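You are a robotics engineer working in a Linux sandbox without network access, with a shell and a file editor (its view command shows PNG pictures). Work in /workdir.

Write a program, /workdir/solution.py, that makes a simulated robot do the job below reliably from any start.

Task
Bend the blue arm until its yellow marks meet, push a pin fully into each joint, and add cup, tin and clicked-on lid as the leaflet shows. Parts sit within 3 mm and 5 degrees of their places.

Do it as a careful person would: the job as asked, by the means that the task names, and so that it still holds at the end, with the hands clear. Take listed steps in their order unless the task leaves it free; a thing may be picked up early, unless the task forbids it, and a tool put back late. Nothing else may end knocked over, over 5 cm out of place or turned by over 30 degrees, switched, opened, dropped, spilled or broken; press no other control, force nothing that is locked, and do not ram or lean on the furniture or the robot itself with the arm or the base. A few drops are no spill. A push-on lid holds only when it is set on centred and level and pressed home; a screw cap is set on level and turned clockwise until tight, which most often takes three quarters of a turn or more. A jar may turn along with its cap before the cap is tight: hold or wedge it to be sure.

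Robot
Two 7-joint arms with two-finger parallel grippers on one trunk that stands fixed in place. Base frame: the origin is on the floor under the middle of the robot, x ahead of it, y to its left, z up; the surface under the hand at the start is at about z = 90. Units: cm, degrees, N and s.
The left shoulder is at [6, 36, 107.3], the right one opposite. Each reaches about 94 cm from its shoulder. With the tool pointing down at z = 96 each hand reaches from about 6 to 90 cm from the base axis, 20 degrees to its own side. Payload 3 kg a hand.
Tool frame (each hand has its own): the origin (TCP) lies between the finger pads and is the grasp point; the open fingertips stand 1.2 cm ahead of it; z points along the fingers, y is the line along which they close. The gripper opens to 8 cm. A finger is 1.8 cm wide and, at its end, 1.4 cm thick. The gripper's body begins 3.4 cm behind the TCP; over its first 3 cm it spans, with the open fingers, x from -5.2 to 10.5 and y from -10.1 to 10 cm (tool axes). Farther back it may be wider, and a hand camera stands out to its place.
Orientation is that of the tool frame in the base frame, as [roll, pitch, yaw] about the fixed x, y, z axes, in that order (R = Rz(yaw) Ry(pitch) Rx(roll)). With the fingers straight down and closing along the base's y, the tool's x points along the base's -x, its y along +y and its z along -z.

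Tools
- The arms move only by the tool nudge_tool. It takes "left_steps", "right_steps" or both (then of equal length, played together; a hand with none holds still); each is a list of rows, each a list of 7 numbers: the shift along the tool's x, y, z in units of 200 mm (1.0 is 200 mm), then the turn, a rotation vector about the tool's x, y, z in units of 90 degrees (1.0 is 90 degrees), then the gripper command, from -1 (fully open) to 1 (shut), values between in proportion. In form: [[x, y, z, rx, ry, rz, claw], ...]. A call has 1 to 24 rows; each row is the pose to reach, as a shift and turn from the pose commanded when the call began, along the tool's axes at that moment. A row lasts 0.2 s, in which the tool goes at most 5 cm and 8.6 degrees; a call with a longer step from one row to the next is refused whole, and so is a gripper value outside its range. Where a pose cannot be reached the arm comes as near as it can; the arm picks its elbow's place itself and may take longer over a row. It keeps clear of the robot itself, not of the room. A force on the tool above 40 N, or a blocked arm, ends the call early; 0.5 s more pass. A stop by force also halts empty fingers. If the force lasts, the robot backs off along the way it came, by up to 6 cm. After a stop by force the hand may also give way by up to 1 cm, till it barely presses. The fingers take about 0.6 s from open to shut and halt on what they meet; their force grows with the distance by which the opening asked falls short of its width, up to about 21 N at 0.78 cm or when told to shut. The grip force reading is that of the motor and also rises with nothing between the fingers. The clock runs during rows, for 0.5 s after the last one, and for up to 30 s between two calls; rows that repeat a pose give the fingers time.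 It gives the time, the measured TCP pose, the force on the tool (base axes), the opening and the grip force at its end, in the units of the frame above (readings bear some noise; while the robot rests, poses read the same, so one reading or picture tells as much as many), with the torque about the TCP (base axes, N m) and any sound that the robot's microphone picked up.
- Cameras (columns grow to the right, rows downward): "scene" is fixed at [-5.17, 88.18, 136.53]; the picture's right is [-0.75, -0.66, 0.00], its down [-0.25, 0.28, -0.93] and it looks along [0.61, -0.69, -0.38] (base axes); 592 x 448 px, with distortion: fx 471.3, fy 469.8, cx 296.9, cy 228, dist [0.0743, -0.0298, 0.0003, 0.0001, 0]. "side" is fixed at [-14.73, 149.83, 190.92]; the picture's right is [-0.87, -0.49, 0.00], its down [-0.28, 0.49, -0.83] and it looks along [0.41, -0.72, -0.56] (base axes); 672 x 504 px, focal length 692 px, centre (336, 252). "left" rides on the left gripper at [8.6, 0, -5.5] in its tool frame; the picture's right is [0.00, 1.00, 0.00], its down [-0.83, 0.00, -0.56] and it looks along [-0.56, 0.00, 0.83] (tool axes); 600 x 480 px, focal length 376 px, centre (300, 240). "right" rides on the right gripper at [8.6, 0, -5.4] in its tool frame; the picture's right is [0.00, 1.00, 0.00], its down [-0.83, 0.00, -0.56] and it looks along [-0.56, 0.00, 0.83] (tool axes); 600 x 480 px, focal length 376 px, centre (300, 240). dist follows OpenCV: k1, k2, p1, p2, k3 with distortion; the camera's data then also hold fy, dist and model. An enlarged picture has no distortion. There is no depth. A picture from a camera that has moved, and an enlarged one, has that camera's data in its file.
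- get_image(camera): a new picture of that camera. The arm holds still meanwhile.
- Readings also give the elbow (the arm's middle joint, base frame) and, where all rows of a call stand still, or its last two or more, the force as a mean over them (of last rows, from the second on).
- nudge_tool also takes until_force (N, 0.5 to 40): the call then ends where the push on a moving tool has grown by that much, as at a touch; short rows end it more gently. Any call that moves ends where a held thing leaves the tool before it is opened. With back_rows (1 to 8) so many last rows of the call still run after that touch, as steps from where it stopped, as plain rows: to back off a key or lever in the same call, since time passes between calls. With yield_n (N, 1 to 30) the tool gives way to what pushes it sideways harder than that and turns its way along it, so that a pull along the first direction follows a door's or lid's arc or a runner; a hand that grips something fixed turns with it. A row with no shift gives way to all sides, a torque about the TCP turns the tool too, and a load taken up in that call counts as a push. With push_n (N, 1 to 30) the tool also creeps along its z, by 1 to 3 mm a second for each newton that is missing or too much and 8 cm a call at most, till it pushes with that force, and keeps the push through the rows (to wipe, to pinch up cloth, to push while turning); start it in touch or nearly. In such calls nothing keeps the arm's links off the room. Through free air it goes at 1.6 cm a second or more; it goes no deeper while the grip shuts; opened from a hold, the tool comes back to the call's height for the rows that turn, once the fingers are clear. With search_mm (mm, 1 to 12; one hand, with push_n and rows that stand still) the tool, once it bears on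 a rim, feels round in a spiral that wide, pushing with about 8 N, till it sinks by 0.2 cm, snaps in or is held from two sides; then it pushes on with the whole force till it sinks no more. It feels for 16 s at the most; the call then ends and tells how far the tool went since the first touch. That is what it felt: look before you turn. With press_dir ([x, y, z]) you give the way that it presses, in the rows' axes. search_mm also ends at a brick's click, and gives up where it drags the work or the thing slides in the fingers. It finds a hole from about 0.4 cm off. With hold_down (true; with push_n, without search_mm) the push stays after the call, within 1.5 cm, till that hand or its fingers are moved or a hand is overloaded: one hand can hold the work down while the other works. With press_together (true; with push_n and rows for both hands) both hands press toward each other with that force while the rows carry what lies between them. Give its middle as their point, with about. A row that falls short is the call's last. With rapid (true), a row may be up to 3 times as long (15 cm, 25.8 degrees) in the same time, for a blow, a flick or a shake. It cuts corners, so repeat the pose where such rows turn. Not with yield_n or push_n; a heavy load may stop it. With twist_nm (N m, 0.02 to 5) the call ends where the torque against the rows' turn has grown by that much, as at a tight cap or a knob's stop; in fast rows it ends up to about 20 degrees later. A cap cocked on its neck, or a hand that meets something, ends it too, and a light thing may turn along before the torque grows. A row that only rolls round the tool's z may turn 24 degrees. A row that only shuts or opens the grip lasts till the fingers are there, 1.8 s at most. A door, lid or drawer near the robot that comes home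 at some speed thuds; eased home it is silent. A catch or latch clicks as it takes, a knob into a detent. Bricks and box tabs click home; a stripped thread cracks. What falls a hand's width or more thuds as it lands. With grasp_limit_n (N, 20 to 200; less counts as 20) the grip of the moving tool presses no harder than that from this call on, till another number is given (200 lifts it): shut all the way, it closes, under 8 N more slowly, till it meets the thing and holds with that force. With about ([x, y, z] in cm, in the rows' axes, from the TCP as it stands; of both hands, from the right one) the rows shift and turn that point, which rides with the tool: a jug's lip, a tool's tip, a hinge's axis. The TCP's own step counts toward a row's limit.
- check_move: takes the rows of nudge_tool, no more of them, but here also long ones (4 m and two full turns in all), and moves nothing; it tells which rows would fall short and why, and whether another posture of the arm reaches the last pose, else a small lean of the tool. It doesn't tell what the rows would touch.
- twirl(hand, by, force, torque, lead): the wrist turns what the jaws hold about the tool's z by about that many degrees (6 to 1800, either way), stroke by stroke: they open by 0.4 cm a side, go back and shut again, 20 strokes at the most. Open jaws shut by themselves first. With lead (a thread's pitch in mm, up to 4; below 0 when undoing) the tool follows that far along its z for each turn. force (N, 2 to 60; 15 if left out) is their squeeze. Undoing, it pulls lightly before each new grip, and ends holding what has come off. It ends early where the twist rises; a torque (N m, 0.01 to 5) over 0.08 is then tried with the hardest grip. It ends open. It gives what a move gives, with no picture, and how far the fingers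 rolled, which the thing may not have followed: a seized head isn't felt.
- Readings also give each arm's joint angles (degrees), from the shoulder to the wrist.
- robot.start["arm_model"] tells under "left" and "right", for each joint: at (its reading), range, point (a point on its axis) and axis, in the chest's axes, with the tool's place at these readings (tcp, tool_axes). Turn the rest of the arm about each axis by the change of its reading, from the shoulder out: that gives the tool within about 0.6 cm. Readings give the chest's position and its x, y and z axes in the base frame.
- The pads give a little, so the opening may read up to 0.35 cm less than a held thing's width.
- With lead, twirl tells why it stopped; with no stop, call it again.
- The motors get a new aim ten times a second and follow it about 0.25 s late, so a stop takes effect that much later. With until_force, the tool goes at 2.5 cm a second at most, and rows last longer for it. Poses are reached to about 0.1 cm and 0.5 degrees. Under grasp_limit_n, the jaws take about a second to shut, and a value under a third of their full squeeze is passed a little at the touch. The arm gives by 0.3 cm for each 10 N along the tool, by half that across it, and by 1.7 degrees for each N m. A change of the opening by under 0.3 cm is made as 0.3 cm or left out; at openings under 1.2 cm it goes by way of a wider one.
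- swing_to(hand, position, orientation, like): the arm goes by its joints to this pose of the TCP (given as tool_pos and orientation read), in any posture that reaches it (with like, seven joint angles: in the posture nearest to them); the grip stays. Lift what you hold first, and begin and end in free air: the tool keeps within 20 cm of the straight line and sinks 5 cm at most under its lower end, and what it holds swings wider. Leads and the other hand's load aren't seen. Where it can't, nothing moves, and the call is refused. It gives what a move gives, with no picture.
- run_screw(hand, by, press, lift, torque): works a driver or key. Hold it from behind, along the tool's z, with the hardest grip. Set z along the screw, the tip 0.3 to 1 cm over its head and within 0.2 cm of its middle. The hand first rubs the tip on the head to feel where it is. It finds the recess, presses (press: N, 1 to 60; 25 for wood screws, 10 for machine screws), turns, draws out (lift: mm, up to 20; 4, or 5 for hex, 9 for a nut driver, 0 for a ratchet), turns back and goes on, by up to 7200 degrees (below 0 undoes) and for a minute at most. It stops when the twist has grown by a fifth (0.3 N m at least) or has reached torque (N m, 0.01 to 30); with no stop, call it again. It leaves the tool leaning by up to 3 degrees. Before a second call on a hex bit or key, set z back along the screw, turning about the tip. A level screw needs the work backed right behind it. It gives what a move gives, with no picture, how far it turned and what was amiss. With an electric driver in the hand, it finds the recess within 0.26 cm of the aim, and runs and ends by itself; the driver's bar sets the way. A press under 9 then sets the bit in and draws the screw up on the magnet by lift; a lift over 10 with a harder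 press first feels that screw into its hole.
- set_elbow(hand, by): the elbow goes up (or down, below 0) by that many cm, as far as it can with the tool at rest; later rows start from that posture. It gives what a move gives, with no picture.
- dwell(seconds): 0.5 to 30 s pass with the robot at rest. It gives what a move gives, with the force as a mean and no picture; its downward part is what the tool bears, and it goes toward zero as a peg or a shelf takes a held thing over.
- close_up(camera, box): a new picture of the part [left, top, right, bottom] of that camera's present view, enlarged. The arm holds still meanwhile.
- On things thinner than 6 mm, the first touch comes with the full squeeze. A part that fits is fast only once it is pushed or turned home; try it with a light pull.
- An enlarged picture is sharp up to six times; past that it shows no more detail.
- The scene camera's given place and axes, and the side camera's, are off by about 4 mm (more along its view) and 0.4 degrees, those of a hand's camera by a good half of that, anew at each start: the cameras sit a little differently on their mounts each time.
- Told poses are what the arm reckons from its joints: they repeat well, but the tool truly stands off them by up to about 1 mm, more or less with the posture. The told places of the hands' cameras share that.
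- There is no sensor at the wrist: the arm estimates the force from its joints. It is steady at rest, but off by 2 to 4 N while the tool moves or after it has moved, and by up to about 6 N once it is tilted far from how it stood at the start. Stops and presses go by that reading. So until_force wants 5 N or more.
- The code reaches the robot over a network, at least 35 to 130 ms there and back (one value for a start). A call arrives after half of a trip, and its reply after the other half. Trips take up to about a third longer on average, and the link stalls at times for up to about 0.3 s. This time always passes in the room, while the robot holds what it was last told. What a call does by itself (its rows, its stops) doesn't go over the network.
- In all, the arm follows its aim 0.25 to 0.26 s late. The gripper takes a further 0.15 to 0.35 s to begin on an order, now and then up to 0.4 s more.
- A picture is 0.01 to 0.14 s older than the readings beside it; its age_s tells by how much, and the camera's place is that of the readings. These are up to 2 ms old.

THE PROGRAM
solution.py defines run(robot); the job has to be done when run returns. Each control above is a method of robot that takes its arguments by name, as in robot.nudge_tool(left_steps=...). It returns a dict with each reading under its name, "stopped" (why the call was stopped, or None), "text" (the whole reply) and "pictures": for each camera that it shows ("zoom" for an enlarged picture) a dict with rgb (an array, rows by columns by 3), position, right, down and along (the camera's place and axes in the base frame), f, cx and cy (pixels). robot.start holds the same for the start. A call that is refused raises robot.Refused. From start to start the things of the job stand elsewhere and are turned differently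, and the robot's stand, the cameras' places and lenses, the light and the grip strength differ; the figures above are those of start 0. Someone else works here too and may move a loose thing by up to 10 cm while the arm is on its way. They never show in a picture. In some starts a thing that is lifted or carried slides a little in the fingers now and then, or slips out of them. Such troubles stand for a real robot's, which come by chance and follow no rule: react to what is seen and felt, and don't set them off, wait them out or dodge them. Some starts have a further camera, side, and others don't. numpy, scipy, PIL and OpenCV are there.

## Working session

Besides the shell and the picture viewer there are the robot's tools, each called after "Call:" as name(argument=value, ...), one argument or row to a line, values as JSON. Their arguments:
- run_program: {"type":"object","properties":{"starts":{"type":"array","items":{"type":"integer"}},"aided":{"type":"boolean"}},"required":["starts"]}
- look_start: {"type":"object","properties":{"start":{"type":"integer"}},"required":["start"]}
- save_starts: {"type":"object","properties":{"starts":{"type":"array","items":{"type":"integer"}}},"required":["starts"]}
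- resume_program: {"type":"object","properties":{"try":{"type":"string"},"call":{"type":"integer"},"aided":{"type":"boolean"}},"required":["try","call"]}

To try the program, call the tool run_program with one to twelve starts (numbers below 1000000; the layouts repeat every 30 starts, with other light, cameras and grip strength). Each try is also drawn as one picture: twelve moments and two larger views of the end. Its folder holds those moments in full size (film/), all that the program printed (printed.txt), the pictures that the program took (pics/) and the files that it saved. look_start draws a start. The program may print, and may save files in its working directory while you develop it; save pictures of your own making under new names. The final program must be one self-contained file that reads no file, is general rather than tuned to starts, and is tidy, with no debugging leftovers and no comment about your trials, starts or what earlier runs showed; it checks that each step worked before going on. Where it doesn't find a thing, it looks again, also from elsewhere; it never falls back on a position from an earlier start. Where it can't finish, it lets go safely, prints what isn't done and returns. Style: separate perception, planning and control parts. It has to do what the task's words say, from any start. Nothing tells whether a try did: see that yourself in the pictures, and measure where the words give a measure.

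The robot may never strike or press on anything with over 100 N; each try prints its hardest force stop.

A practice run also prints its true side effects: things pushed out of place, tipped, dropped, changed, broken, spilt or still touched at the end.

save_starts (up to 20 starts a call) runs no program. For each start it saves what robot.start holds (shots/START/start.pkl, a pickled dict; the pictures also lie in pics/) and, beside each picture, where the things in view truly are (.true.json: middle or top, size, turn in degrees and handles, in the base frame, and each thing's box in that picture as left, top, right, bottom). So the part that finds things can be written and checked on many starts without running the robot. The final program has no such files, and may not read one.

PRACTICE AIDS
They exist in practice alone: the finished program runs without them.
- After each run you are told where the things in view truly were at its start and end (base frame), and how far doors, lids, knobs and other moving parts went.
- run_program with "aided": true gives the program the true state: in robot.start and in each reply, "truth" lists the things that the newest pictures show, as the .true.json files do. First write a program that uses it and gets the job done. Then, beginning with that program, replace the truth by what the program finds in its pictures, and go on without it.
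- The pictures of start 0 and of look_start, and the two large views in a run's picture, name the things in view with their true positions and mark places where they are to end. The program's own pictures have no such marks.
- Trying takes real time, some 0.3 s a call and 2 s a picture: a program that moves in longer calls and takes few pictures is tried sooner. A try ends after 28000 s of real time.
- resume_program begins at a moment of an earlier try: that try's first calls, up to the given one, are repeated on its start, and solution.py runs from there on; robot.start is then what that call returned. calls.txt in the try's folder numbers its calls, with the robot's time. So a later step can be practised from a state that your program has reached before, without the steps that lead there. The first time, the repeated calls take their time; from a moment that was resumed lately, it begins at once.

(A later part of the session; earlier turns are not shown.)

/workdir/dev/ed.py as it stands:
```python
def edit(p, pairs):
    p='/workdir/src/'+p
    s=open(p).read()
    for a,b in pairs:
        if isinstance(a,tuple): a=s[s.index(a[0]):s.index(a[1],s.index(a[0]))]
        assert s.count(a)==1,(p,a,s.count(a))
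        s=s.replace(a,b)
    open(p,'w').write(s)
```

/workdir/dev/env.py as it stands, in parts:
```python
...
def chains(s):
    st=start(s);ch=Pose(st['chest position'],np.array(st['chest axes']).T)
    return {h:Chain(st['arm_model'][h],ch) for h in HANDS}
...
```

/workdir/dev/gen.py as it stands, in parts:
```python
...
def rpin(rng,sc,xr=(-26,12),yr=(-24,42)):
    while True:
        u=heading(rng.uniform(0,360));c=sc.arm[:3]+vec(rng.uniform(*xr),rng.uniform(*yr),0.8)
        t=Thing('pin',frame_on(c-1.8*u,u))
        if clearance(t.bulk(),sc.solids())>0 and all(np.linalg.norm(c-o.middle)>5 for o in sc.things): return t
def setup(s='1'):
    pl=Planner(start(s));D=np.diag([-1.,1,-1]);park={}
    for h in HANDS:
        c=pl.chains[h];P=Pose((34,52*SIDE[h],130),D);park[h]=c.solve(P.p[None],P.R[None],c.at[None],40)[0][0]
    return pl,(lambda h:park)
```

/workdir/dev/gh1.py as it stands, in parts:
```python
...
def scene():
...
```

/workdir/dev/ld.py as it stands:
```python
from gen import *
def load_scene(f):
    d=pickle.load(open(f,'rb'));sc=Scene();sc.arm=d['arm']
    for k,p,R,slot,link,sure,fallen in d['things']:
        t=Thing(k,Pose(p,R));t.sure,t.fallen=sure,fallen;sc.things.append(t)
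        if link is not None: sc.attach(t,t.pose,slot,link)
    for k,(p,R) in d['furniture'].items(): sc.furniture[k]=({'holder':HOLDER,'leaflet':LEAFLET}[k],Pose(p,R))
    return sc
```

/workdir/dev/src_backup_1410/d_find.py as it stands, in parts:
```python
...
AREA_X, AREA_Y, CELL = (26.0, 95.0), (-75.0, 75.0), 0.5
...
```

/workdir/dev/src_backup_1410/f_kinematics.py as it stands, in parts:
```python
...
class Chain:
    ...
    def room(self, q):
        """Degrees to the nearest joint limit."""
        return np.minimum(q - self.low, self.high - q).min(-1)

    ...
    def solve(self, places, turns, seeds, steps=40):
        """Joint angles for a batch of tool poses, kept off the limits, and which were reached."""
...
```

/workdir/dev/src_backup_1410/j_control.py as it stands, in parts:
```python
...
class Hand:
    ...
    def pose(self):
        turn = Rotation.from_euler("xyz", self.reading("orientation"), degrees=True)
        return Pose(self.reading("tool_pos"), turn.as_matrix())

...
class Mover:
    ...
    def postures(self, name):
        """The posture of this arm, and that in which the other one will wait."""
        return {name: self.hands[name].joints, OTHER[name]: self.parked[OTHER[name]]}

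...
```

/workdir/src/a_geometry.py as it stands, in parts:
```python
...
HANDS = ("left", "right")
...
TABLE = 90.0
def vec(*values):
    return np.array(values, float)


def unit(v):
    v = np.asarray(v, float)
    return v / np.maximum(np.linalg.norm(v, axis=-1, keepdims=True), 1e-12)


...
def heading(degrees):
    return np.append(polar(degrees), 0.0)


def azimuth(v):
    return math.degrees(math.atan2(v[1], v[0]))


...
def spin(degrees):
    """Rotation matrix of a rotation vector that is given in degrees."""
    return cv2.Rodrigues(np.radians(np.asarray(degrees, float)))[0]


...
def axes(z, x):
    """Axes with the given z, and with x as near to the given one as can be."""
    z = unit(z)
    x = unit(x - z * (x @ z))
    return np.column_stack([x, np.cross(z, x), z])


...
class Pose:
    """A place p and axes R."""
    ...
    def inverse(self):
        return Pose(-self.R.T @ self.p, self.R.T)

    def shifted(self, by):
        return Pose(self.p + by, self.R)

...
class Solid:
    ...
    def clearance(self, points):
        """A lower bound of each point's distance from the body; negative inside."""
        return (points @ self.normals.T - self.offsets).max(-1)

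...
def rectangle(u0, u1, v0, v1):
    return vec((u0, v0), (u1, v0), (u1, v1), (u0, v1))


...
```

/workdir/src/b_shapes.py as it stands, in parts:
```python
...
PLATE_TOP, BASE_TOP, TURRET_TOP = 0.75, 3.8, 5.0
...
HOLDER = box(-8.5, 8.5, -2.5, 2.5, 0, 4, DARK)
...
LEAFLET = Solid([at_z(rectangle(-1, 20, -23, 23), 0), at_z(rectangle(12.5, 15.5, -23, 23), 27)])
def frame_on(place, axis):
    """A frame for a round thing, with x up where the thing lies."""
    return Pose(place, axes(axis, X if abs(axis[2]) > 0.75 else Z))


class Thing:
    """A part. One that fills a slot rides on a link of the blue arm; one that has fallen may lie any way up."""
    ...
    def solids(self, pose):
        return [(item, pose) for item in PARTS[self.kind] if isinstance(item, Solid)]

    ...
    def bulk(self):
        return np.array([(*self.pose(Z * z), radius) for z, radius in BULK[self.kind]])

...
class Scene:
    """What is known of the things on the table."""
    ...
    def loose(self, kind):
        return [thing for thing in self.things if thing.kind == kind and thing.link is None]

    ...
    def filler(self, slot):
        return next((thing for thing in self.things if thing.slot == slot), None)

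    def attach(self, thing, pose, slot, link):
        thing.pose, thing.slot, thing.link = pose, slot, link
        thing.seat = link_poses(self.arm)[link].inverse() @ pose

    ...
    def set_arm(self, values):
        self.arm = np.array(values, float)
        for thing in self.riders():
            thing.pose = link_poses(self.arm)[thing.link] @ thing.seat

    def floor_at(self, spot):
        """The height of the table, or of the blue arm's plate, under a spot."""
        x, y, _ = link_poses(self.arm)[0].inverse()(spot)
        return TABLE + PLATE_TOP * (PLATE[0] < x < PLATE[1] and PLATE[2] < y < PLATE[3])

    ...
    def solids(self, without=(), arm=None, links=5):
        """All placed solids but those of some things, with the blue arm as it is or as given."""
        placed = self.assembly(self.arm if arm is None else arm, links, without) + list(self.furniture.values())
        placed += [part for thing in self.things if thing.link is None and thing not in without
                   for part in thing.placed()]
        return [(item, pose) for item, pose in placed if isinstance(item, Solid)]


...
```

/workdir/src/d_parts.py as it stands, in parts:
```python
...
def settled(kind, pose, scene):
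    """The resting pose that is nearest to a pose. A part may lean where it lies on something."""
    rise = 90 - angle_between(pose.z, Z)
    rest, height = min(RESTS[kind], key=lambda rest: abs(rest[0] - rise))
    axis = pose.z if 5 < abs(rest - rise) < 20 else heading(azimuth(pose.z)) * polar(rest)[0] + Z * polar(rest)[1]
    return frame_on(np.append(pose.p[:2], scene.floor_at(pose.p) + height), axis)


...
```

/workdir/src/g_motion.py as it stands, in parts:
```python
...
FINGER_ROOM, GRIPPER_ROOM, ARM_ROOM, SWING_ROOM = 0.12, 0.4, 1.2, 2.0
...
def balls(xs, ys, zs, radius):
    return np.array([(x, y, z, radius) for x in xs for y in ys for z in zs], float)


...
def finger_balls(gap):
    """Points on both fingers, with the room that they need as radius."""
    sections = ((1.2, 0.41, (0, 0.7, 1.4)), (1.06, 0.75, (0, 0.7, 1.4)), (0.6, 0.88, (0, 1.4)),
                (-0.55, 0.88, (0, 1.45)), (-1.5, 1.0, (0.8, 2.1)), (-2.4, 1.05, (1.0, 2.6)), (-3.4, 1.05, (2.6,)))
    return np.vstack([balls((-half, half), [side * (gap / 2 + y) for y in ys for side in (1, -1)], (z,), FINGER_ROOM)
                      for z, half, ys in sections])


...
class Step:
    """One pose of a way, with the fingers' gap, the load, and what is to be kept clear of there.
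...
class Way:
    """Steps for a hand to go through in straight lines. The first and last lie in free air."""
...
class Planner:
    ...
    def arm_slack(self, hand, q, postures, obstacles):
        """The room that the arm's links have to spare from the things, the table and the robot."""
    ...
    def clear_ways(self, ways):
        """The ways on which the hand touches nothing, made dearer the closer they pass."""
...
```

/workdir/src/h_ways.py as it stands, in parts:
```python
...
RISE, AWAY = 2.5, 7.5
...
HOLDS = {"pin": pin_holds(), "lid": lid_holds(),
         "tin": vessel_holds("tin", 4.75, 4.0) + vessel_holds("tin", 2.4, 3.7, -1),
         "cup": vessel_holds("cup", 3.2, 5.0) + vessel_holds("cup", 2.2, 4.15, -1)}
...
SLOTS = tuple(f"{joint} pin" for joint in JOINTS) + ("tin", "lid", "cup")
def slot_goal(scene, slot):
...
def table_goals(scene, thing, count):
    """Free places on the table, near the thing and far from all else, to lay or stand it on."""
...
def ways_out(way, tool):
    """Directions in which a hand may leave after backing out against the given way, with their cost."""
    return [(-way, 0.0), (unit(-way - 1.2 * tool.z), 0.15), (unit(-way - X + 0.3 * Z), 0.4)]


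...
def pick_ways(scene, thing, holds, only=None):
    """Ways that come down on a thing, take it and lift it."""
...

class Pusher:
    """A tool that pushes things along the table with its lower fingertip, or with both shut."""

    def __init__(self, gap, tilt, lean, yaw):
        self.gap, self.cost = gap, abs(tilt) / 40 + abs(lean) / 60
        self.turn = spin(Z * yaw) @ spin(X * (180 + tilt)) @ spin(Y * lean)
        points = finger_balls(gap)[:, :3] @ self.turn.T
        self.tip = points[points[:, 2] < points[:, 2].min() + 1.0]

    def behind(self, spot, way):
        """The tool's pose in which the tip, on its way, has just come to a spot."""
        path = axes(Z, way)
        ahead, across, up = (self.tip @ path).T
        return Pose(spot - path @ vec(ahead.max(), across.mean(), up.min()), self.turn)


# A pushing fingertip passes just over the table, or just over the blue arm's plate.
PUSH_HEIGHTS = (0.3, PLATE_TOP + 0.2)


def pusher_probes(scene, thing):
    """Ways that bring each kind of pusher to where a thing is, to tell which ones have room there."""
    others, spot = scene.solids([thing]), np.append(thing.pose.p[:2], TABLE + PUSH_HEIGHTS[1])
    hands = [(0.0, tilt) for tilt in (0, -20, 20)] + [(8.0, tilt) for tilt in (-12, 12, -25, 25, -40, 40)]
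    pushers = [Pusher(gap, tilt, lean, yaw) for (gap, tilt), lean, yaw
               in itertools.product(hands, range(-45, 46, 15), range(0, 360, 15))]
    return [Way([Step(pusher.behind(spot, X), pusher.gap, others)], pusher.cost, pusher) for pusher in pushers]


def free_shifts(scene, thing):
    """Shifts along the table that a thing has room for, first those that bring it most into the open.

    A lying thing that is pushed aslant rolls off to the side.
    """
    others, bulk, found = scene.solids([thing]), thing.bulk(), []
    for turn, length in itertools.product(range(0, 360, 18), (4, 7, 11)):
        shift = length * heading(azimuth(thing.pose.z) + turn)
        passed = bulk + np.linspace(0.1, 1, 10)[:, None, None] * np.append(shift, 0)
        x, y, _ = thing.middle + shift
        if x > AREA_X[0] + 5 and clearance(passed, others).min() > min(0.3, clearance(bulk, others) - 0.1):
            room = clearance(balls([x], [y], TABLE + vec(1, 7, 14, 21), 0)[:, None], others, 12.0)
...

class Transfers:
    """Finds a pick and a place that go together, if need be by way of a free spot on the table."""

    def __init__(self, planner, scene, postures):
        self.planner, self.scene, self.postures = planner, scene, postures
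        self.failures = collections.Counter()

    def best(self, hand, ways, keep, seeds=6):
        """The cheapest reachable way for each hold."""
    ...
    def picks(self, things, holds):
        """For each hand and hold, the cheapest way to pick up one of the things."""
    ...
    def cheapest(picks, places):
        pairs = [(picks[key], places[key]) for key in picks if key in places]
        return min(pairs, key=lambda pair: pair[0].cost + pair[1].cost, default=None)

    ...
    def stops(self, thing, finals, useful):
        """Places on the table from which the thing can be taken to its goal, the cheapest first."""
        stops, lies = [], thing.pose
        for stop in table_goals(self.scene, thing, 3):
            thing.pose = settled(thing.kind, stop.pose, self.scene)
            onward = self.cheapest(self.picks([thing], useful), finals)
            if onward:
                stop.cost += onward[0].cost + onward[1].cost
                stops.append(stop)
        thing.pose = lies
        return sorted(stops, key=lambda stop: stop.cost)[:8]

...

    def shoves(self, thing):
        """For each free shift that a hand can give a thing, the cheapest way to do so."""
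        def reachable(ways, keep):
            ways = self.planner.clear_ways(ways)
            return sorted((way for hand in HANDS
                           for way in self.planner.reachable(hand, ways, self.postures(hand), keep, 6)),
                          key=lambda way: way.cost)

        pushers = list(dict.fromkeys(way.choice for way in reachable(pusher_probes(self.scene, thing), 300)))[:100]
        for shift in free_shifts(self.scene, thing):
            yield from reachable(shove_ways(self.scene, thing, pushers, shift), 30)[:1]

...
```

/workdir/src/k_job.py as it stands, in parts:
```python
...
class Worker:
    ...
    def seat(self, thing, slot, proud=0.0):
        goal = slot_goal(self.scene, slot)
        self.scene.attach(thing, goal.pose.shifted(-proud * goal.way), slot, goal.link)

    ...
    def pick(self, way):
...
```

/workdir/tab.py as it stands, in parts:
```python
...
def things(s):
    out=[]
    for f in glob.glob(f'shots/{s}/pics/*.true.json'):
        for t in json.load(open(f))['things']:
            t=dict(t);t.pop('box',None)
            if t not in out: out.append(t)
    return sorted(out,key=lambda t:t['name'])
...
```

```bash
cd /workdir/dev; grep -B9 "no longer free" ../runs/058_start23/log.txt | cut -c1-160 | grep "swing\|pick"; cat > x4.py <<'E'
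from ld import *
np.set_printoptions(precision=1,suppress=True,linewidth=200)
pl,post=setup('23');c=pl.chains['right'];print(c.low,c.high)
sc=load_scene('runs/058_start23/scene11.pkl');t=sc.loose('pin')[0]
for f,q,z,w in (('scene11',[-35,61,44,52,8,79,86],(-0.71,0,-0.71),0.6),('scene12',[-25,74,44,23,3,96,83],(-0.71,0,-0.71),1.6),('scene17',[-9,53,-10,53,53,87,72],(-0.71,0,-0.71),0.6),('scene19',[-18,56,10,44,22,85,80],(-0.87,0,-0.5),0.6)):
    sc=load_scene(f'runs/058_start23/{f}.pkl');t=sc.loose('pin')[0]
    hold=[h for h in HOLDS['pin'] if h.width==w and np.linalg.norm(h.seat.z-z)<0.05][0]
    way=pick_ways(sc,t,[hold],(0,1 if w>1 else 0))[0];q=np.array([q],float)
    for st in way.steps:
        q,r=c.solve(st.pose.p[None],st.pose.R[None],q,8)
        print(f,st.pose.p,q[0],r,c.room(q),pl.arm_slack('right',q,post('right'),list(st.obstacles)+list(st.touched)))
E
python3 x4.py
```

```text
   swing right [-127 -64 104 59 7 81 -83] [-104 -33 89 57 7 80 -41] [-104 -34 88 57 8 80 -41] off 0.54 522.50 
   swing right [-104 -34 88 57 8 80 -41] [-81 -2 74 56 8 80 1] [-78 -2 72 56 7 80 1] off 2.38 524.30 
   swing right [-78 -2 72 56 7 80 1] [-58 29 59 54 8 79 43] [-57 29 56 54 10 79 43] off 2.01 526.20 
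   swing right [-57 29 56 54 10 79 43] [-35 60 43 52 8 78 86] [-35 61 44 52 8 79 86] off 0.99 528.10 
pick pin [83.67 -38.31 90.80] right [-35 61 44 52 8 79 86] 3.56 [-0.71 -0.00 -0.71] 0.60 (0 0)
   swing right [-35 61 44 52 8 79 86] [-24 71 36 27 11 94 82] [-25 74 44 23 3 96 83] off 8.46 534.60 
pick pin [83.57 -38.27 90.80] right [-25 74 44 23 3 96 83] 3.05 [-0.71 -0.00 -0.71] 1.60 (0 1)
   swing right [-17 48 -10 40 41 109 16] [-13 50 -10 46 47 98 44] [-13 51 -10 45 47 98 45] off 0.53 610.60 
   swing right [-13 51 -10 45 47 98 45] [-9 53 -11 52 53 87 72] [-9 53 -10 53 53 87 72] off 0.76 612.70 
pick pin [83.58 -38.35 90.80] right [-9 53 -10 53 53 87 72] 3.79 [-0.71 -0.00 -0.71] 0.60 (0 0)
   swing right [-67 -14 47 65 32 82 3] [-52 3 33 74 34 78 29] [-55 3 36 74 34 78 29] off 2.99 668.10 
   swing right [-55 3 36 74 34 78 29] [-32 22 16 83 34 73 56] [-32 22 15 83 35 73 56] off 1.04 669.50 
   swing right [-32 22 15 83 35 73 56] [-18 55 9 44 22 85 80] [-18 56 10 44 22 85 80] off 0.82 680.20 
pick pin [83.46 -41.87 90.80] right [-18 56 10 44 22 85 80] 2.33 [-0.87 -0.00 -0.50] 0.60 (0 0)
   swing right [25 10 -3 31 -13 102 53] [58 -6 -39 32 -12 99 60] [36 -5 -24 33 -5 99 58] off 21.83 734.10 
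   swing right [36 -5 -24 33 -5 99 58] [81 -22 -59 33 -15 97 67] [83 -22 -60 32 -16 98 68] off 2.04 736.20 
   swing right [83 -22 -60 32 -16 98 68] [104 -38 -79 34 -18 95 75] [102 -37 -80 36 -16 93 75] off 2.11 737.60 
   swing right [102 -37 -80 36 -16 93 75] [126 -54 -99 35 -21 92 83] [126 -54 -97 35 -23 93 83] off 1.87 739.00 
   swing right [126 -54 -97 35 -23 93 83] [149 -70 -119 36 -25 90 91] [148 -70 -118 38 -26 90 91] off 1.54 740.50 
pick pin [83.60 -39.15 90.80] right [148 -70 -118 38 -26 90 91] 4.85 [-0.87 -0.00 -0.50] 0.60 (0 0)
[-164.  -99. -164.    6. -164.  -33. -209.] [164.  99. 164. 174. 164. 179. 119.]
scene11 [ 83.6 -41.4 101.5] [-25.7  71.5  43.2  26.7   4.2  94.2  83.4] [False] [20.7] [4.8]
scene11 [ 83.6 -41.4  94. ] [-29.6  71.7  42.3  39.3   4.4  84.4  79.1] [ True] [27.3] [2.6]
scene11 [ 83.6 -41.4  91.5] [-29.6  73.3  41.9  39.9   4.2  82.7  77.9] [ True] [25.7] [1.]
scene11 [ 83.6 -41.4  94. ] [-29.6  71.7  42.3  39.3   4.4  84.4  79.1] [ True] [27.3] [2.6]
scene11 [ 83.6 -41.4 101.5] [-25.7  71.5  43.2  26.7   4.2  94.2  83.4] [False] [20.7] [4.8]
scene12 [ 84.  -41.6 100.8] [-24.6  74.   44.6  23.    0.5  99.8  79.4] [False] [17.] [3.9]
scene12 [ 83.6 -38.5  94. ] [-22.3  78.5  44.5  23.7   0.2  94.1  77.3] [False] [17.7] [0.5]
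scene12 [ 83.6 -38.5  91.5] [-22.4  80.1  44.2  24.3  -0.   92.4  76.1] [False] [18.3] [-1.1]
scene12 [ 83.6 -38.5  94. ] [-22.2  78.7  44.5  23.3   0.1  94.3  77.3] [False] [17.3] [0.4]
scene12 [ 84.  -41.6 100.8] [-22.9  75.9  45.1  18.5  -0.4 101.8  79.5] [False] [12.5] [3.9]
scene17 [ 83.6 -41.4 101.5] [-13.9  67.9  -4.9  25.5  48.   98.6  76.1] [False] [19.5] [3.]
scene17 [ 83.6 -41.4  94. ] [-12.   68.4  -7.5  34.6  49.8  92.3  69.3] [ True] [28.6] [1.5]
scene17 [ 83.6 -41.4  91.5] [-11.8  69.8  -7.5  35.5  49.9  90.6  67.8] [ True] [29.2] [0.8]
scene17 [ 83.6 -41.4  94. ] [-12.   68.3  -7.5  34.7  49.8  92.3  69.3] [ True] [28.7] [1.5]
scene17 [ 83.6 -41.4 101.5] [-14.2  67.9  -3.4  25.5  46.7  98.4  76.3] [False] [19.5] [3.]
scene19 [ 83.6 -45.  101.5] [-17.7  67.3  13.8  23.2  16.7  96.1  78.7] [False] [17.2] [3.7]
scene19 [ 83.6 -45.   94. ] [-16.3  77.3  12.9  15.3  16.6  94.9  77. ] [ True] [9.3] [0.6]
scene19 [ 83.6 -45.   91.5] [-15.9  80.4  12.8  13.1  16.5  94.1  76.4] [ True] [7.1] [-0.7]
scene19 [ 83.6 -45.   94. ] [-16.3  77.3  12.9  15.3  16.6  94.9  77. ] [ True] [9.3] [0.6]
scene19 [ 83.6 -45.  101.5] [-19.2  63.9  16.4  29.8  14.6  93.1  78.3] [False] [23.8] [4.4]
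```

```bash
cd /workdir/dev; cat > g2.py <<'E'
from ld import *
np.set_printoptions(precision=1,suppress=True,linewidth=200)
pl,post=setup('23')
START=(30,30,-60,45)
def case2(seed,xr=(-12,17),yr=(-24,42)):
    rng=np.random.default_rng(seed)
    sc=Scene();b=vec(rng.choice([58.5,63.5]),rng.choice([-26.5,-16.5,-1.5,-1.5,3.5,3.5,8.5,8.5,13.5,13.5,18.5,23.5]),90)
    sc.arm=vec(*b,0,*START)
    sc.furniture['holder']=(HOLDER,Pose(b+vec(-3.5,22.5,0),spin(Z*90)))
    while True:
        L=Pose(b+vec(rng.uniform(10,21),rng.uniform(12,30),0),spin(Z*rng.uniform(-9,19)))
        if clearance(np.array([(*L(Y*y+Z),1.0) for y in range(-23,24,2)]),sc.solids())>0.5: break
    sc.furniture['leaflet']=(LEAFLET,L)
    while True:
        t=rpin(rng,sc,xr,yr)
        if L.inverse()(t.middle)[0]<0 or abs(L.inverse()(t.middle)[1])>26:
            if clearance(t.bulk(),sc.solids())>0.05: break
    sc.things.append(t)
    return sc,t
def posed(sc,pins=3):
    sc.set_arm(np.append(sc.arm[:4],np.zeros(4)))
    for s in SLOTS[:pins]:
        if not sc.filler(s):
            g=slot_goal(sc,s);p=Thing('pin',g.pose);sc.things.append(p);sc.attach(p,g.pose,s,g.link)
def best(p): return min([w.cost for w in p.values()],default=np.inf)
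E
cat > x5.py <<'E'
from g2 import *
for seed in range(int(sys.argv[1]),500,2):
    sc,t=case2(seed);tr=Transfers(pl,sc,post)
    arm=sc.arm.copy();posed(sc);b=best(tr.picks([t],HOLDS['pin']))
    if b>4:
        sc.things=[t];sc.set_arm(arm);a=best(tr.picks([t],HOLDS['pin']))
        print(seed,sc.arm[:2],(t.pose(Z*1.8)-sc.arm[:3])[:2].round(0),round(azimuth(t.pose.z)),'clr %.1f'%clearance(t.bulk(),sc.solids([t])),'early %.1f late %.1f'%(a,b),flush=True)
E
export OMP_NUM_THREADS=1 OPENBLAS_NUM_THREADS=1; time (python3 x5.py 0 > x5_0.txt & python3 x5.py 1 > x5_1.txt; wait); cat x5_?.txt | wc -l; cat x5_?.txt | grep -c "late inf";  cat x5_?.txt | grep -c "early inf late inf"
```

```text
137
115
95
real	1m38.758s
user	3m12.160s
sys	0m2.405s
```

```bash
cd /workdir/dev; python3 - <<'E'
import re,numpy as np
rows=[]
for f in ('x5_0.txt','x5_1.txt'):
    for l in open(f):
        n=re.findall(r'-?\d+\.?\d*|inf',l);rows.append([float(x) for x in n])
rows=np.array(rows)
from PIL import Image,ImageDraw
k=14;im=Image.new('RGB',(70*k,36*k),'white');d=ImageDraw.Draw(im)
P=lambda x,y:((44-y)*k,(20-x)*k)
d.rectangle([*P(8.5,9),*P(-9,-17.5)],outline='gray');d.ellipse([*P(7.5,7.5),*P(-7.5,-7.5)],outline='blue');d.rectangle([*P(-1,31),*P(-6,14)],outline='black')
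for s,bx,by,x,y,az,clr,a,b in rows:
    c='red' if np.isinf(a) and np.isinf(b) else 'green' if np.isinf(b) else 'orange'
    u=np.array([np.cos(np.radians(az)),np.sin(np.radians(az))])
    h=np.array([x,y])-1.8*u;t=h+4.5*u
    d.line([P(*h),P(*t)],fill=c,width=2);d.ellipse([P(h[0]+.4,h[1]+.4),P(h[0]-.4,h[1]-.4)],fill=c)
im.save('/tmp/m.png')
E
```

```text
(no output)
```

View /tmp/m.png

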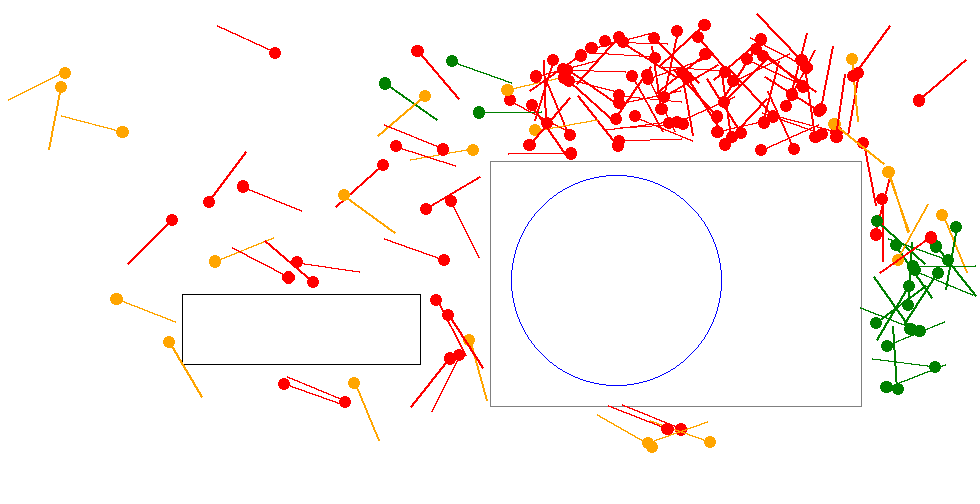

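```bash
cd /workdir/dev; cat > x6.py <<'E'
from g2 import *
import re
seeds=[int(l.split()[0]) for f in ('x5_0.txt','x5_1.txt') for l in open(f) if 'early inf' in l]
for seed in sorted(seeds)[:70]:
    sc,t=case2(seed);r=(t.pose(Z*1.8)-sc.arm[:3])[:2].round(0)
    if r[0]<9: continue
    L=sc.furniture['leaflet'][1]
    txt=f"{seed} {sc.arm[:2]} {r} {azimuth(t.pose.z):.0f} Lx {L.inverse()(t.middle)[:2].round(0)}"
    for ang in (START,(0,30,-60,45),(-40,30,-60,45),(0,0,0,0)):
        sc.set_arm(np.append(sc.arm[:4],ang))
        w=pl.clear_ways(pick_ways(sc,t,HOLDS['pin']));txt+=f" | {len(w)} {[len(pl.reachable(h,w,post(h),24,6)) for h in HANDS]}"
    print(txt,flush=True)
E
OMP_NUM_THREADS=1 python3 x6.py
```

```text
Traceback (most recent call last):
  File "/workdir/dev/x6.py", line 3, in <module>
    seeds=[int(l.split()[0]) for f in ('x5_0.txt','x5_1.txt') for l in open(f) if 'early inf' in l]
                                                                       ~~~~^^^
FileNotFoundError: [Errno 2] No such file or directory: 'x5_0.txt'
```

```bash
cd /workdir/dev; sed -i "s#('x5_0.txt','x5_1.txt')#('dev/x5_0.txt','dev/x5_1.txt')#" x6.py; OMP_NUM_THREADS=1 python3 x6.py
```

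```text
4 [63.5 23.5] [17.  0.] -76 Lx [  4. -29.] | 0 [0, 0] | 8 [0, 0] | 8 [0, 0] | 8 [0, 0]
30 [58.5 -1.5] [13. -2.] -78 Lx [ -4. -16.] | 0 [0, 0] | 0 [0, 0] | 0 [0, 0] | 0 [0, 0]
32 [ 63.5 -16.5] [12.  6.] -118 Lx [ -4. -13.] | 0 [0, 0] | 0 [0, 0] | 0 [0, 0] | 0 [0, 0]
39 [63.5  8.5] [13. -6.] 43 Lx [ -3. -20.] | 0 [0, 0] | 0 [0, 0] | 0 [0, 0] | 0 [0, 0]
41 [63.5 23.5] [13. -2.] -96 Lx [ -9. -14.] | 5 [0, 0] | 30 [0, 0] | 21 [0, 0] | 24 [0, 0]
44 [ 63.5 -16.5] [ 13. -13.] 58 Lx [-10. -31.] | 0 [0, 0] | 46 [0, 0] | 154 [0, 62] | 44 [0, 0]
54 [58.5 -1.5] [ 15. -10.] -64 Lx [ -3. -23.] | 0 [0, 0] | 0 [0, 0] | 16 [0, 0] | 0 [0, 0]
66 [63.5 23.5] [ 13. -17.] 170 Lx [-10. -29.] | 0 [0, 0] | 20 [0, 0] | 55 [2, 0] | 22 [0, 0]
82 [63.5 23.5] [15. -9.] 147 Lx [-12. -22.] | 6 [0, 0] | 97 [0, 0] | 143 [17, 1] | 96 [0, 0]
85 [ 63.5 -26.5] [11. -9.] -43 Lx [ -6. -29.] | 0 [0, 0] | 1 [0, 0] | 2 [0, 0] | 1 [0, 0]
91 [63.5 -1.5] [14. -5.] -59 Lx [ -5. -32.] | 0 [0, 0] | 44 [0, 0] | 84 [0, 0] | 41 [0, 0]
99 [63.5  8.5] [14.  5.] 163 Lx [ -8. -15.] | 2 [0, 0] | 9 [4, 0] | 8 [3, 0] | 8 [0, 0]
101 [58.5 23.5] [16. -9.] 131 Lx [ -2. -35.] | 9 [0, 0] | 105 [0, 0] | 134 [28, 0] | 100 [0, 0]
108 [58.5 18.5] [ 17. -12.] 44 Lx [ -0. -26.] | 0 [0, 0] | 2 [0, 0] | 12 [0, 1] | 2 [0, 0]
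114 [58.5 13.5] [ 14. -17.] -175 Lx [ -5. -36.] | 0 [0, 0] | 28 [0, 0] | 194 [0, 52] | 35 [0, 2]
121 [58.5  8.5] [11.  5.] -146 Lx [ -5. -21.] | 0 [0, 0] | 0 [0, 0] | 0 [0, 0] | 0 [0, 0]
124 [63.5 13.5] [ 15. -12.] -124 Lx [-12. -40.] | 2 [0, 0] | 75 [0, 0] | 168 [0, 1] | 94 [0, 0]
129 [63.5  3.5] [15. -5.] 129 Lx [ -7. -32.] | 14 [0, 0] | 65 [0, 0] | 95 [0, 0] | 62 [0, 0]
143 [63.5  3.5] [14.  2.] -105 Lx [-10. -18.] | 12 [0, 0] | 49 [1, 0] | 61 [5, 0] | 33 [0, 0]
144 [58.5 13.5] [ 11. -12.] 24 Lx [ -9. -24.] | 0 [0, 0] | 2 [0, 0] | 6 [1, 0] | 2 [0, 0]
153 [63.5 23.5] [16.  1.] 138 Lx [ -4. -12.] | 0 [0, 0] | 0 [0, 0] | 0 [0, 0] | 0 [0, 0]
154 [58.5  8.5] [14. -9.] -45 Lx [ -2. -25.] | 0 [0, 0] | 0 [0, 0] | 0 [0, 0] | 0 [0, 0]
155 [58.5 -1.5] [ 14. -15.] -11 Lx [-10. -32.] | 0 [0, 0] | 37 [0, 0] | 199 [0, 49] | 30 [0, 0]
158 [58.5 23.5] [17. -1.] -92 Lx [ -5. -23.] | 12 [0, 0] | 15 [0, 0] | 14 [11, 0] | 12 [0, 0]
167 [ 63.5 -16.5] [15. -4.] -70 Lx [ -0. -26.] | 0 [0, 0] | 1 [0, 0] | 1 [0, 0] | 1 [0, 0]
169 [63.5  3.5] [ 16. -18.] -36 Lx [ -9. -37.] | 0 [0, 0] | 98 [0, 0] | 207 [0, 58] | 112 [0, 0]
180 [58.5  8.5] [ 13. -11.] -14 Lx [ -2. -33.] | 0 [0, 0] | 2 [0, 0] | 16 [0, 3] | 2 [0, 0]
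186 [58.5  8.5] [16. -7.] -140 Lx [ -8. -34.] | 10 [0, 0] | 91 [0, 0] | 138 [7, 24] | 89 [0, 0]
194 [63.5 18.5] [16. -4.] 168 Lx [ -6. -20.] | 0 [0, 0] | 4 [0, 0] | 7 [0, 0] | 3 [0, 0]
199 [58.5 13.5] [ 15. -13.] -14 Lx [  1. -27.] | 0 [0, 0] | 0 [0, 0] | 26 [0, 16] | 0 [0, 0]
215 [63.5 18.5] [13. -2.] -151 Lx [ -6. -32.] | 9 [0, 0] | 30 [3, 0] | 52 [10, 0] | 23 [0, 0]
216 [63.5 23.5] [15. 13.] -139 Lx [-4. -5.] | 3 [0, 0] | 3 [0, 0] | 3 [0, 0] | 3 [0, 0]
218 [63.5 23.5] [ 16. -12.] 63 Lx [ -7. -38.] | 0 [0, 0] | 83 [0, 0] | 182 [8, 9] | 89 [0, 0]
224 [63.5  8.5] [15. -6.] 86 Lx [  5. -28.] | 0 [0, 0] | 0 [0, 0] | 12 [0, 4] | 0 [0, 0]
225 [63.5  8.5] [14.  2.] -124 Lx [  1. -28.] | 0 [0, 0] | 0 [0, 0] | 0 [0, 0] | 0 [0, 0]
231 [58.5  8.5] [ 15. -12.] 49 Lx [ -6. -26.] | 0 [0, 0] | 8 [0, 0] | 35 [1, 0] | 8 [0, 0]
232 [63.5  8.5] [11. -2.] 97 Lx [ -6. -24.] | 0 [0, 0] | 0 [0, 0] | 0 [0, 0] | 0 [0, 0]
248 [63.5  8.5] [14. -3.] 8 Lx [ -8. -14.] | 0 [0, 0] | 8 [0, 0] | 13 [1, 0] | 6 [0, 0]
249 [63.5 23.5] [ 14. -23.] -49 Lx [  1. -52.] | 0 [0, 0] | 71 [0, 0] | 207 [0, 48] | 100 [0, 0]
250 [58.5 -1.5] [ 12. -14.] 8 Lx [ -4. -27.] | 0 [0, 0] | 0 [0, 0] | 19 [0, 3] | 0 [0, 0]
251 [58.5  8.5] [15.  2.] -92 Lx [ -6. -14.] | 6 [1, 0] | 19 [9, 0] | 19 [9, 0] | 11 [0, 0]
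261 [58.5  3.5] [10. -2.] -88 Lx [ -4. -30.] | 0 [0, 0] | 22 [3, 0] | 22 [10, 0] | 12 [0, 0]
269 [63.5 -1.5] [ 13. -10.] 43 Lx [ -9. -25.] | 0 [0, 0] | 2 [0, 0] | 45 [0, 0] | 2 [0, 0]
271 [63.5 13.5] [17. 26.] 65 Lx [-3.  3.] | 0 [0, 0] | 0 [0, 0] | 0 [0, 0] | 0 [0, 0]
272 [58.5  3.5] [16. -1.] 86 Lx [ -3. -24.] | 0 [0, 0] | 2 [0, 0] | 2 [0, 0] | 2 [0, 0]
275 [58.5 23.5] [11.  5.] -41 Lx [-6. -8.] | 0 [0, 0] | 0 [0, 0] | 0 [0, 0] | 0 [0, 0]
282 [63.5  8.5] [ 10. -12.] -66 Lx [ -8. -36.] | 0 [0, 0] | 0 [0, 0] | 0 [0, 0] | 0 [0, 0]
286 [58.5  3.5] [13.  2.] -132 Lx [ -5. -12.] | 0 [0, 0] | 0 [0, 0] | 0 [0, 0] | 0 [0, 0]
287 [63.5 18.5] [15.  4.] -75 Lx [-4. -8.] | 10 [0, 0] | 12 [1, 0] | 2 [2, 0] | 12 [0, 0]
293 [58.5 13.5] [ 14. -13.] -28 Lx [ -3. -31.] | 0 [0, 0] | 11 [0, 0] | 109 [6, 18] | 11 [0, 0]
295 [ 58.5 -16.5] [13.  5.] 2 Lx [ -5. -24.] | 2 [0, 0] | 6 [3, 2] | 9 [2, 5] | 6 [0, 0]
304 [63.5  8.5] [ 11. -14.] 76 Lx [-14. -31.] | 0 [0, 0] | 21 [0, 0] | 103 [0, 0] | 23 [0, 0]
311 [ 58.5 -16.5] [16. -4.] -135 Lx [ -5. -27.] | 1 [0, 0] | 8 [0, 4] | 8 [0, 5] | 8 [0, 0]
316 [58.5 23.5] [11.  1.] 39 Lx [ -2. -28.] | 0 [0, 0] | 0 [0, 0] | 0 [0, 0] | 0 [0, 0]
319 [63.5 -1.5] [11. -3.] -113 Lx [ -9. -20.] | 0 [0, 0] | 0 [0, 0] | 0 [0, 0] | 0 [0, 0]
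339 [58.5 -1.5] [11. -9.] -77 Lx [-19. -34.] | 0 [0, 0] | 18 [0, 0] | 28 [0, 15] | 18 [0, 0]
342 [63.5  8.5] [ 9. 14.] -108 Lx [-7. -1.] | 0 [0, 0] | 0 [0, 0] | 0 [0, 0] | 0 [0, 0]
347 [63.5 -1.5] [13. -1.] -34 Lx [ -2. -26.] | 0 [0, 0] | 0 [0, 0] | 0 [0, 0] | 0 [0, 0]
```

```bash
cd /workdir/dev; grep -v "swing\|rider\|open True" ../runs/058_start23/log.txt | sed -n '/^shove/,$p' | cut -c1-170 | head -40; ls ../runs/058_start23/pics | grep png | tr '\n' ' '; awk '$2>480 && $2<545' ../runs/058_start23/calls.txt | grep get_image
```

```text
shove pin [78.55 -27.50 90.80] right [46 48 -52 73 8 69 -37] 3.55 [5.53 -4.29 0.00] 8.00 [0.11 -0.47 -0.88]
  look True [63.51 -26.50 89.98 0.01 0.79 0.02 0.22 0.27] 9 - - - - - - - 46 () (1.00 0.10 0.10 0.40)
  shoved - [6.01 -4.68 -0.04] [-1.90 0.10 3.70]
  from right [68.21 -37.10 121.90] [22 42 -46 52 33 100 -15] 1.90
  look True [63.51 -26.50 89.99 0.02 0.79 0.02 0.22 0.27] 9 - - - - - - - 119 () (1.00 0.10 0.10 0.40)
  from right [68.05 -25.38 121.80] [24 52 -42 32 20 112 6] 0.34
  look True [63.53 -26.50 90.00 0.01 0.80 0.03 0.21 0.29] 9 - - 8 - - - - 138 () (1.00 0.10 0.10 0.40)
shove pin [82.48 -32.57 90.80] right [50 72 -85 64 54 84 -28] 4.55 [1.27 -3.79 0.00] 0.00 [0.09 -0.33 -0.94]
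  look False [63.53 -26.50 90.00 0.01 0.80 0.03 0.21 0.29] - - - - - - - - 3 () (1.00 0.10 0.10 0.40)
  shoved - [1.47 -4.36 0.14] [-0.80 -0.20 3.30]
  from right [78.55 -41.75 125.80] [4 50 -50 46 76 105 64] 1.09
  look True [63.45 -26.45 90.02 0.01 0.80 0.04 0.21 0.29] 9 - - - - - - - 158 () (1.00 0.10 0.10 0.40)
  from right [68.90 -45.83 121.80] [2 49 -47 47 66 114 10] 0.62
  look True [63.54 -26.45 89.97 0.02 0.97 0.04 0.20 0.58] 9 - - - 7 - - - 141 () (1.00 0.10 0.10 0.40)
shove pin [83.34 -35.09 90.80] right [-142 -67 115 51 26 84 -95] 4.73 [1.29 -3.79 0.00] 0.00 [-0.00 -0.50 -0.87]
  look True [63.59 -26.45 90.13 0.02 0.97 0.04 0.21 0.58] 9 - - - - - - - 55 () (1.00 0.10 0.10 0.40)
  shoved - [1.50 -4.33 0.06] [-2.00 -2.50 2.20]
  from right [77.63 -28.88 123.97] [-126 -64 104 60 7 81 -83] 2.26
  look True [63.50 -26.51 89.95 0.02 0.96 0.03 0.21 0.54] 9 - - - - - - - 76 () (1.00 0.10 0.10 0.40)
pick pin [83.67 -38.31 90.80] right [-35 61 44 52 8 79 86] 3.56 [-0.71 -0.00 -0.71] 0.60 (0 0)
  look True [63.52 -26.40 90.08 0.04 0.95 0.04 0.20 0.55] 8 - - - - - - - 72 () (1.00 0.10 0.10 0.40)
  seen True [83.57 -38.27 90.80] [-0.00 -1.00 0.00]
SETBACK the way is no longer free
pick pin [83.57 -38.27 90.80] right [-25 74 44 23 3 96 83] 3.05 [-0.71 -0.00 -0.71] 1.60 (0 1)
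  look True [63.47 -26.45 90.10 0.04 0.96 0.05 0.20 0.55] 9 - - - - - - - 74 () (1.00 0.10 0.10 0.40)
  seen True [83.58 -38.30 90.80] [0.11 -0.99 0.00]
SETBACK the way is no longer free
  from right [71.79 -40.20 124.80] [-2 48 23 35 -40 109 -36] 0.95
  look True [63.54 -26.47 90.00 0.04 0.97 0.05 0.20 0.54] 9 - - - - - - - 129 () (1.00 0.10 0.10 0.40)
SETBACK there is no way to bring the pin to its place
  from right [69.13 -24.34 119.06] [15 50 12 43 -51 111 -10] 2.05
  look True [63.50 -26.52 89.97 0.04 0.97 0.05 0.20 0.53] 9 - - - - - - - 104 () (1.00 0.10 0.10 0.40)
SETBACK there is no way to bring the pin to its place
  from right [77.61 -43.22 125.80] [-11 42 -15 50 49 96 66] 1.16
  look True [63.48 -26.47 90.03 0.04 0.98 0.05 0.20 0.51] 9 - - - - - - - 158 () (1.00 0.10 0.10 0.40)
SETBACK there is no way to bring the pin to its place
  from right [68.69 -49.23 121.80] [-17 48 -10 40 41 109 16] 0.62
  look True [63.49 -26.46 90.02 0.04 1.01 0.03 0.22 0.51] 9 - - - 9 - - - 133 () (1.00 0.10 0.10 0.40)
SETBACK there is no way to bring the pin to its place
pick pin [83.58 -38.35 90.80] right [-9 53 -10 53 53 87 72] 3.79 [-0.71 -0.00 -0.71] 0.60 (0 0)
000_left.png 000_right.png 000_scene.png 000_side.png 008_right.png 010_right.png 013_right.png 018_left.png 021_left.png 025_left.png 030_right.png 035_right.png 039_right.png 041_right.png 045_right.png 063_right.png 066_right.png 085_right.png 090_right.png 107_right.png 110_right.png 124_right.png 128_right.png 131_right.png 136_right.png 137_zoom.png 143_right.png 144_zoom.png 146_right.png 161_right.png 167_right.png 170_right.png 175_right.png 176_zoom.png 179_right.png 180_zoom.png 183_right.png 196_right.png 199_right.png 203_right.png 207_right.png 208_zoom.png 210_right.png 211_zoom.png 214_right.png 226_right.png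 230_right.png 235_right.png 245_right.png 248_right.png 252_right.png 263_right.png 266_right.png 272_right.png 282_right.png 287_right.png 289_right.png 295_right.png 298_right.png 304_right.png 307_right.png 311_right.png 314_right.png 319_right.png 332_right.png 335_right.png 338_right.png 340_right.png 342_right.png 352_right.png 361_right.png 363_right.png 366_right.png 368_right.png 370_right.png 373_right.png 233 491.1 s get_image
242 514.8 s get_image
247 528.2 s get_image
249 534.6 s get_image
254 543.9 s get_image
```

```bash
cd /workdir; cp -r src dev/src_backup_1720; cd dev; python3 - <<'E'
from ed import edit
edit('h_ways.py',[
(('class Pusher:','class Transfers:'),'''class Pusher:
    """A tool that pushes things along the table with its lower fingertip, or with both shut."""

    def __init__(self, gap, tilt, lean, yaw):
        self.gap, self.cost = gap, abs(tilt) / 40 + abs(lean) / 60
        self.turn = spin(Z * yaw) @ spin(X * (180 + tilt)) @ spin(Y * lean)
        points = finger_balls(gap)[:, :3] @ self.turn.T
        self.tip = points[points[:, 2] < points[:, 2].min() + 1.0]

    def behind(self, spot):
        """The tool's pose in which the tip, on its way along the x of a frame, has just come to its origin."""
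        ahead, across, up = (self.tip @ spot.R).T
        return Pose(spot(-vec(ahead.max(), across.mean(), up.min())), self.turn)


PUSHERS = [Pusher(gap, tilt, lean, yaw) for gap, tilts in ((0.0, (0, 20)), (8.0, (12, 25, 40)))
           for tilt in {*tilts, *np.negative(tilts)} for lean in range(-45, 46, 15) for yaw in range(0, 360, 15)]
# A pushing fingertip passes just over the table, or just over the blue arm's plate.
PUSH_HEIGHTS = (0.3, PLATE_TOP + 0.2)


def free_shifts(scene, thing):
    """Shifts along the table that a thing has room for, each with its cost and with how open its end is.

    A lying thing that is pushed aslant rolls off to the side.
    """
    others, bulk = scene.solids([thing]), thing.bulk()
    turns, lengths = np.array(list(itertools.product(range(0, 360, 18), (4, 7, 11)))).T
    shifts = lengths[:, None] * [heading(azimuth(thing.pose.z) + turn) for turn in turns]
    passed = np.vstack([bulk + share * np.append(shift, 0) for shift in shifts for share in np.linspace(0.1, 1, 10)])
    free = clearance(passed.reshape(len(shifts), -1, 4), others) > min(0.3, clearance(bulk, others) - 0.1)
    columns = np.array([balls([x], [y], TABLE + vec(1, 7, 14, 21), 0) for x, y, _ in thing.middle + shifts])
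    room = clearance(columns[:, :, None], others, 12.0).clip(0, (4, 12, 12, 12)).sum(1) - 0.4 * columns[:, 0, 0]
    costs = 1 + 0.1 * lengths + 1.5 * np.abs(np.sin(np.radians(2 * turns))) * (1 - thing.pose.z[2] ** 2)
    return itertools.compress(zip(shifts, costs, room), free & (columns[:, 0, 0] > AREA_X[0] + 5))


def push_start(scene, thing, shift, height):
    """The spot behind a thing where a fingertip begins to push, as a frame with x along the shift."""
    path, radii = axes(Z, shift), thing.bulk()[:, 3]
    ahead, across, _ = ((thing.bulk()[:, :3] - thing.pose.p) @ path).T
    spot = thing.pose.p - unit(shift) * ((radii - ahead)[np.abs(across) < radii + 1.2].max() + 0.6)
    return Pose(np.append(spot[:2], scene.floor_at(thing.pose.p) + height), path)


def pusher_probes(scene, thing, shift):
    """Ways through both ends of a push, to tell which pushers have room for it."""
    others, spot = scene.solids([thing]), push_start(scene, thing, shift, PUSH_HEIGHTS[1])
    starts = [pusher.behind(spot) for pusher in PUSHERS]
    return [Way([Step(pose, pusher.gap, others) for pose in (start, start.shifted(shift))], pusher.cost, pusher)
            for pusher, start in zip(PUSHERS, starts)]


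def shove_ways(scene, thing, pushers, shift):
    """Ways that come down behind a thing and push it along the table. They are left as they were entered."""
    others, own, moved = scene.solids([thing]), thing.solids(thing.pose), thing.solids(thing.pose.shifted(shift))
    ways = []
    for pusher, height in itertools.product(pushers, PUSH_HEIGHTS):
        start = pusher.behind(push_start(scene, thing, shift, height))
        raised, stroke = start.shifted(RISE * Z), shift + 0.6 * unit(shift)
        for out, cost in ways_out(-Z, start):
            steps = [Step(raised.shifted(AWAY * out), pusher.gap, others + own, room=SWING_ROOM)]
            steps += [Step(pose, pusher.gap, others + own) for pose in (raised, start)]
            steps += [Step(start.shifted(share * stroke), pusher.gap, others) for share in (0.25, 0.5, 0.75)]
            steps += [Step(start.shifted(stroke), pusher.gap, others, moved)]
            ways.append(Way(steps, pusher.cost + cost + height, shift, thing=thing))
    return ways


@contextlib.contextmanager
def supposed(thing, pose):
    """Plan for a while as if a thing were in another pose."""
    lies, thing.pose = thing.pose, pose
    try:
        yield
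    finally:
        thing.pose = lies


class Transfers:'''),
('''        stops, lies = [], thing.pose
        for stop in table_goals(self.scene, thing, 3):
            thing.pose = settled(thing.kind, stop.pose, self.scene)
            onward = self.cheapest(self.picks([thing], useful), finals)
''','''        stops = []
        for stop in table_goals(self.scene, thing, 3):
            with supposed(thing, settled(thing.kind, stop.pose, self.scene)):
                onward = self.cheapest(self.picks([thing], useful), finals)
'''),
('''        thing.pose = lies
        return sorted(stops''','''        return sorted(stops'''),
])
s=open('../src/h_ways.py').read()
i=s.index('    def shoves(self, thing):')
s=s[:i]+'''    def handy(self, thing):
        """Whether a thing is easily picked up, even if it lies somewhat turned."""
        for turn in (0, -25, 25) if abs(thing.pose.z[2]) < 0.95 else (0,):
            pivot = Pose(thing.middle)
            with supposed(thing, pivot @ Pose(R=spin(Z * turn)) @ pivot.inverse() @ thing.pose):
                if not any(pick.cost < 5 for pick in self.picks([thing], HOLDS[thing.kind]).values()):
                    return False
        return True

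    def push(self, thing, shift):
        """The cheapest way for a hand to give a thing a shift, or None."""
        def reachable(ways, keep, seeds):
            ways = self.planner.clear_ways(ways)
            return sorted((way for hand in HANDS
                           for way in self.planner.reachable(hand, ways, self.postures(hand), keep, seeds)),
                          key=lambda way: way.cost)

        probes = reachable(pusher_probes(self.scene, thing, shift), 200, 3)
        pushers = list(dict.fromkeys(way.choice for way in probes))[:60]
        return next(iter(reachable(shove_ways(self.scene, thing, pushers, shift), 30, 6)), None)

    def shove(self, thing):
        """The first of the pushes that take a thing to where it is handy, or else farthest into the open; or None."""
        queue, reached, tried, ends = [], [thing.pose.p], set(), []

        def branch(pose, spent, first):
            with supposed(thing, pose):
                for shift, cost, room in free_shifts(self.scene, thing):
                    queue.append((spent + cost - 0.3 * room, spent + cost, room, pose, shift, first))
            queue.sort(key=lambda entry: -entry[0])

        branch(thing.pose, 0.0, None)
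        spared = self.failures[thing]
        while queue and len(tried) < PUSH_TRIALS:
            _, spent, room, pose, shift, first = queue.pop()
            end = pose.shifted(shift)
            trial = (*(end.p // 4), round(azimuth(shift) / (60 if first else 1)))
            if trial in tried or np.linalg.norm(end.p - reached, axis=1).min() < 3:
                continue
            tried.add(trial)
            with supposed(thing, pose):
                way = self.push(thing, shift)
            if way and not first and spared:
                spared -= 1
            elif way:
                with supposed(thing, end):
                    if self.handy(thing):
                        self.stats = len(tried), len(reached)  # dev
                        return first or way
                reached.append(end.p)
                ends.append((room, first or way))
                branch(end, spent + 0.2 * way.cost, first or way)
        self.stats = -len(tried), len(reached)  # dev
        return max(ends, key=lambda end: end[0])[1] if ends else None
'''
s=s.replace('''PUSH_HEIGHTS = (0.3, PLATE_TOP + 0.2)
''','''PUSH_HEIGHTS = (0.3, PLATE_TOP + 0.2)
PUSH_TRIALS = 120
''')
open('../src/h_ways.py','w').write(s)
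E
cat > x7.py <<'E'
from ld import *
np.set_printoptions(precision=1,suppress=True)
for s,f,p in (('19','runs/058_start19/scene8.pkl',None),('23','runs/058_start23/scene13.pkl',None),('23','runs/058_start23/scene13.pkl',(78.55,-27.5,-37))):
    pl,post=setup(s);sc=load_scene(f);tr=Transfers(pl,sc,post);t=sc.loose('pin')[0]
    if p: t.pose=frame_on(vec(p[0],p[1],90.8),heading(p[2]))
    for k in range(6):
        t0=time.time();w=tr.shove(t);print(s,t.pose.p,w and (w.hand,w.choice,round(w.cost,1)),tr.stats,'%.0fs'%(time.time()-t0),flush=True)
        if not w: break
        t.pose=t.pose.shifted(w.choice)
        if tr.handy(t): print('OK');break
E
OMP_NUM_THREADS=1 python3 x7.py
```

```text
Traceback (most recent call last):
  File "/workdir/dev/x7.py", line 1, in <module>
    from ld import *
  File "/workdir/dev/ld.py", line 1, in <module>
    from gen import *
  File "/workdir/dev/gen.py", line 1, in <module>
    from env import *
  File "/workdir/dev/env.py", line 3, in <module>
    for f in sorted(glob.glob('/workdir/src/*.py')): exec(compile(open(f).read(),f,'exec'))
                                                          ~~~~~~~^^^^^^^^^^^^^^^^^^^^^^^^^
  File "/workdir/src/h_ways.py", line 365
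    class Transfers:class Transfers:
                    ^^^^^
SyntaxError: invalid syntax
```

```bash
cd /workdir/dev; sed -i 's/^class Transfers:class Transfers:/class Transfers:/' ../src/h_ways.py; OMP_NUM_THREADS=1 python3 x7.py
```

```text
19 [63.7 29.8 90.8] ('left', array([0.7, 3.9, 0. ]), np.float64(4.6)) (14, 1) 4s
OK
23 [ 83.7 -38.3  90.8] None (-54, 1) 35s
23 [ 78.5 -27.5  90.8] ('right', array([-2. ,  6.7,  0. ]), np.float64(4.1)) (16, 9) 18s
OK
```

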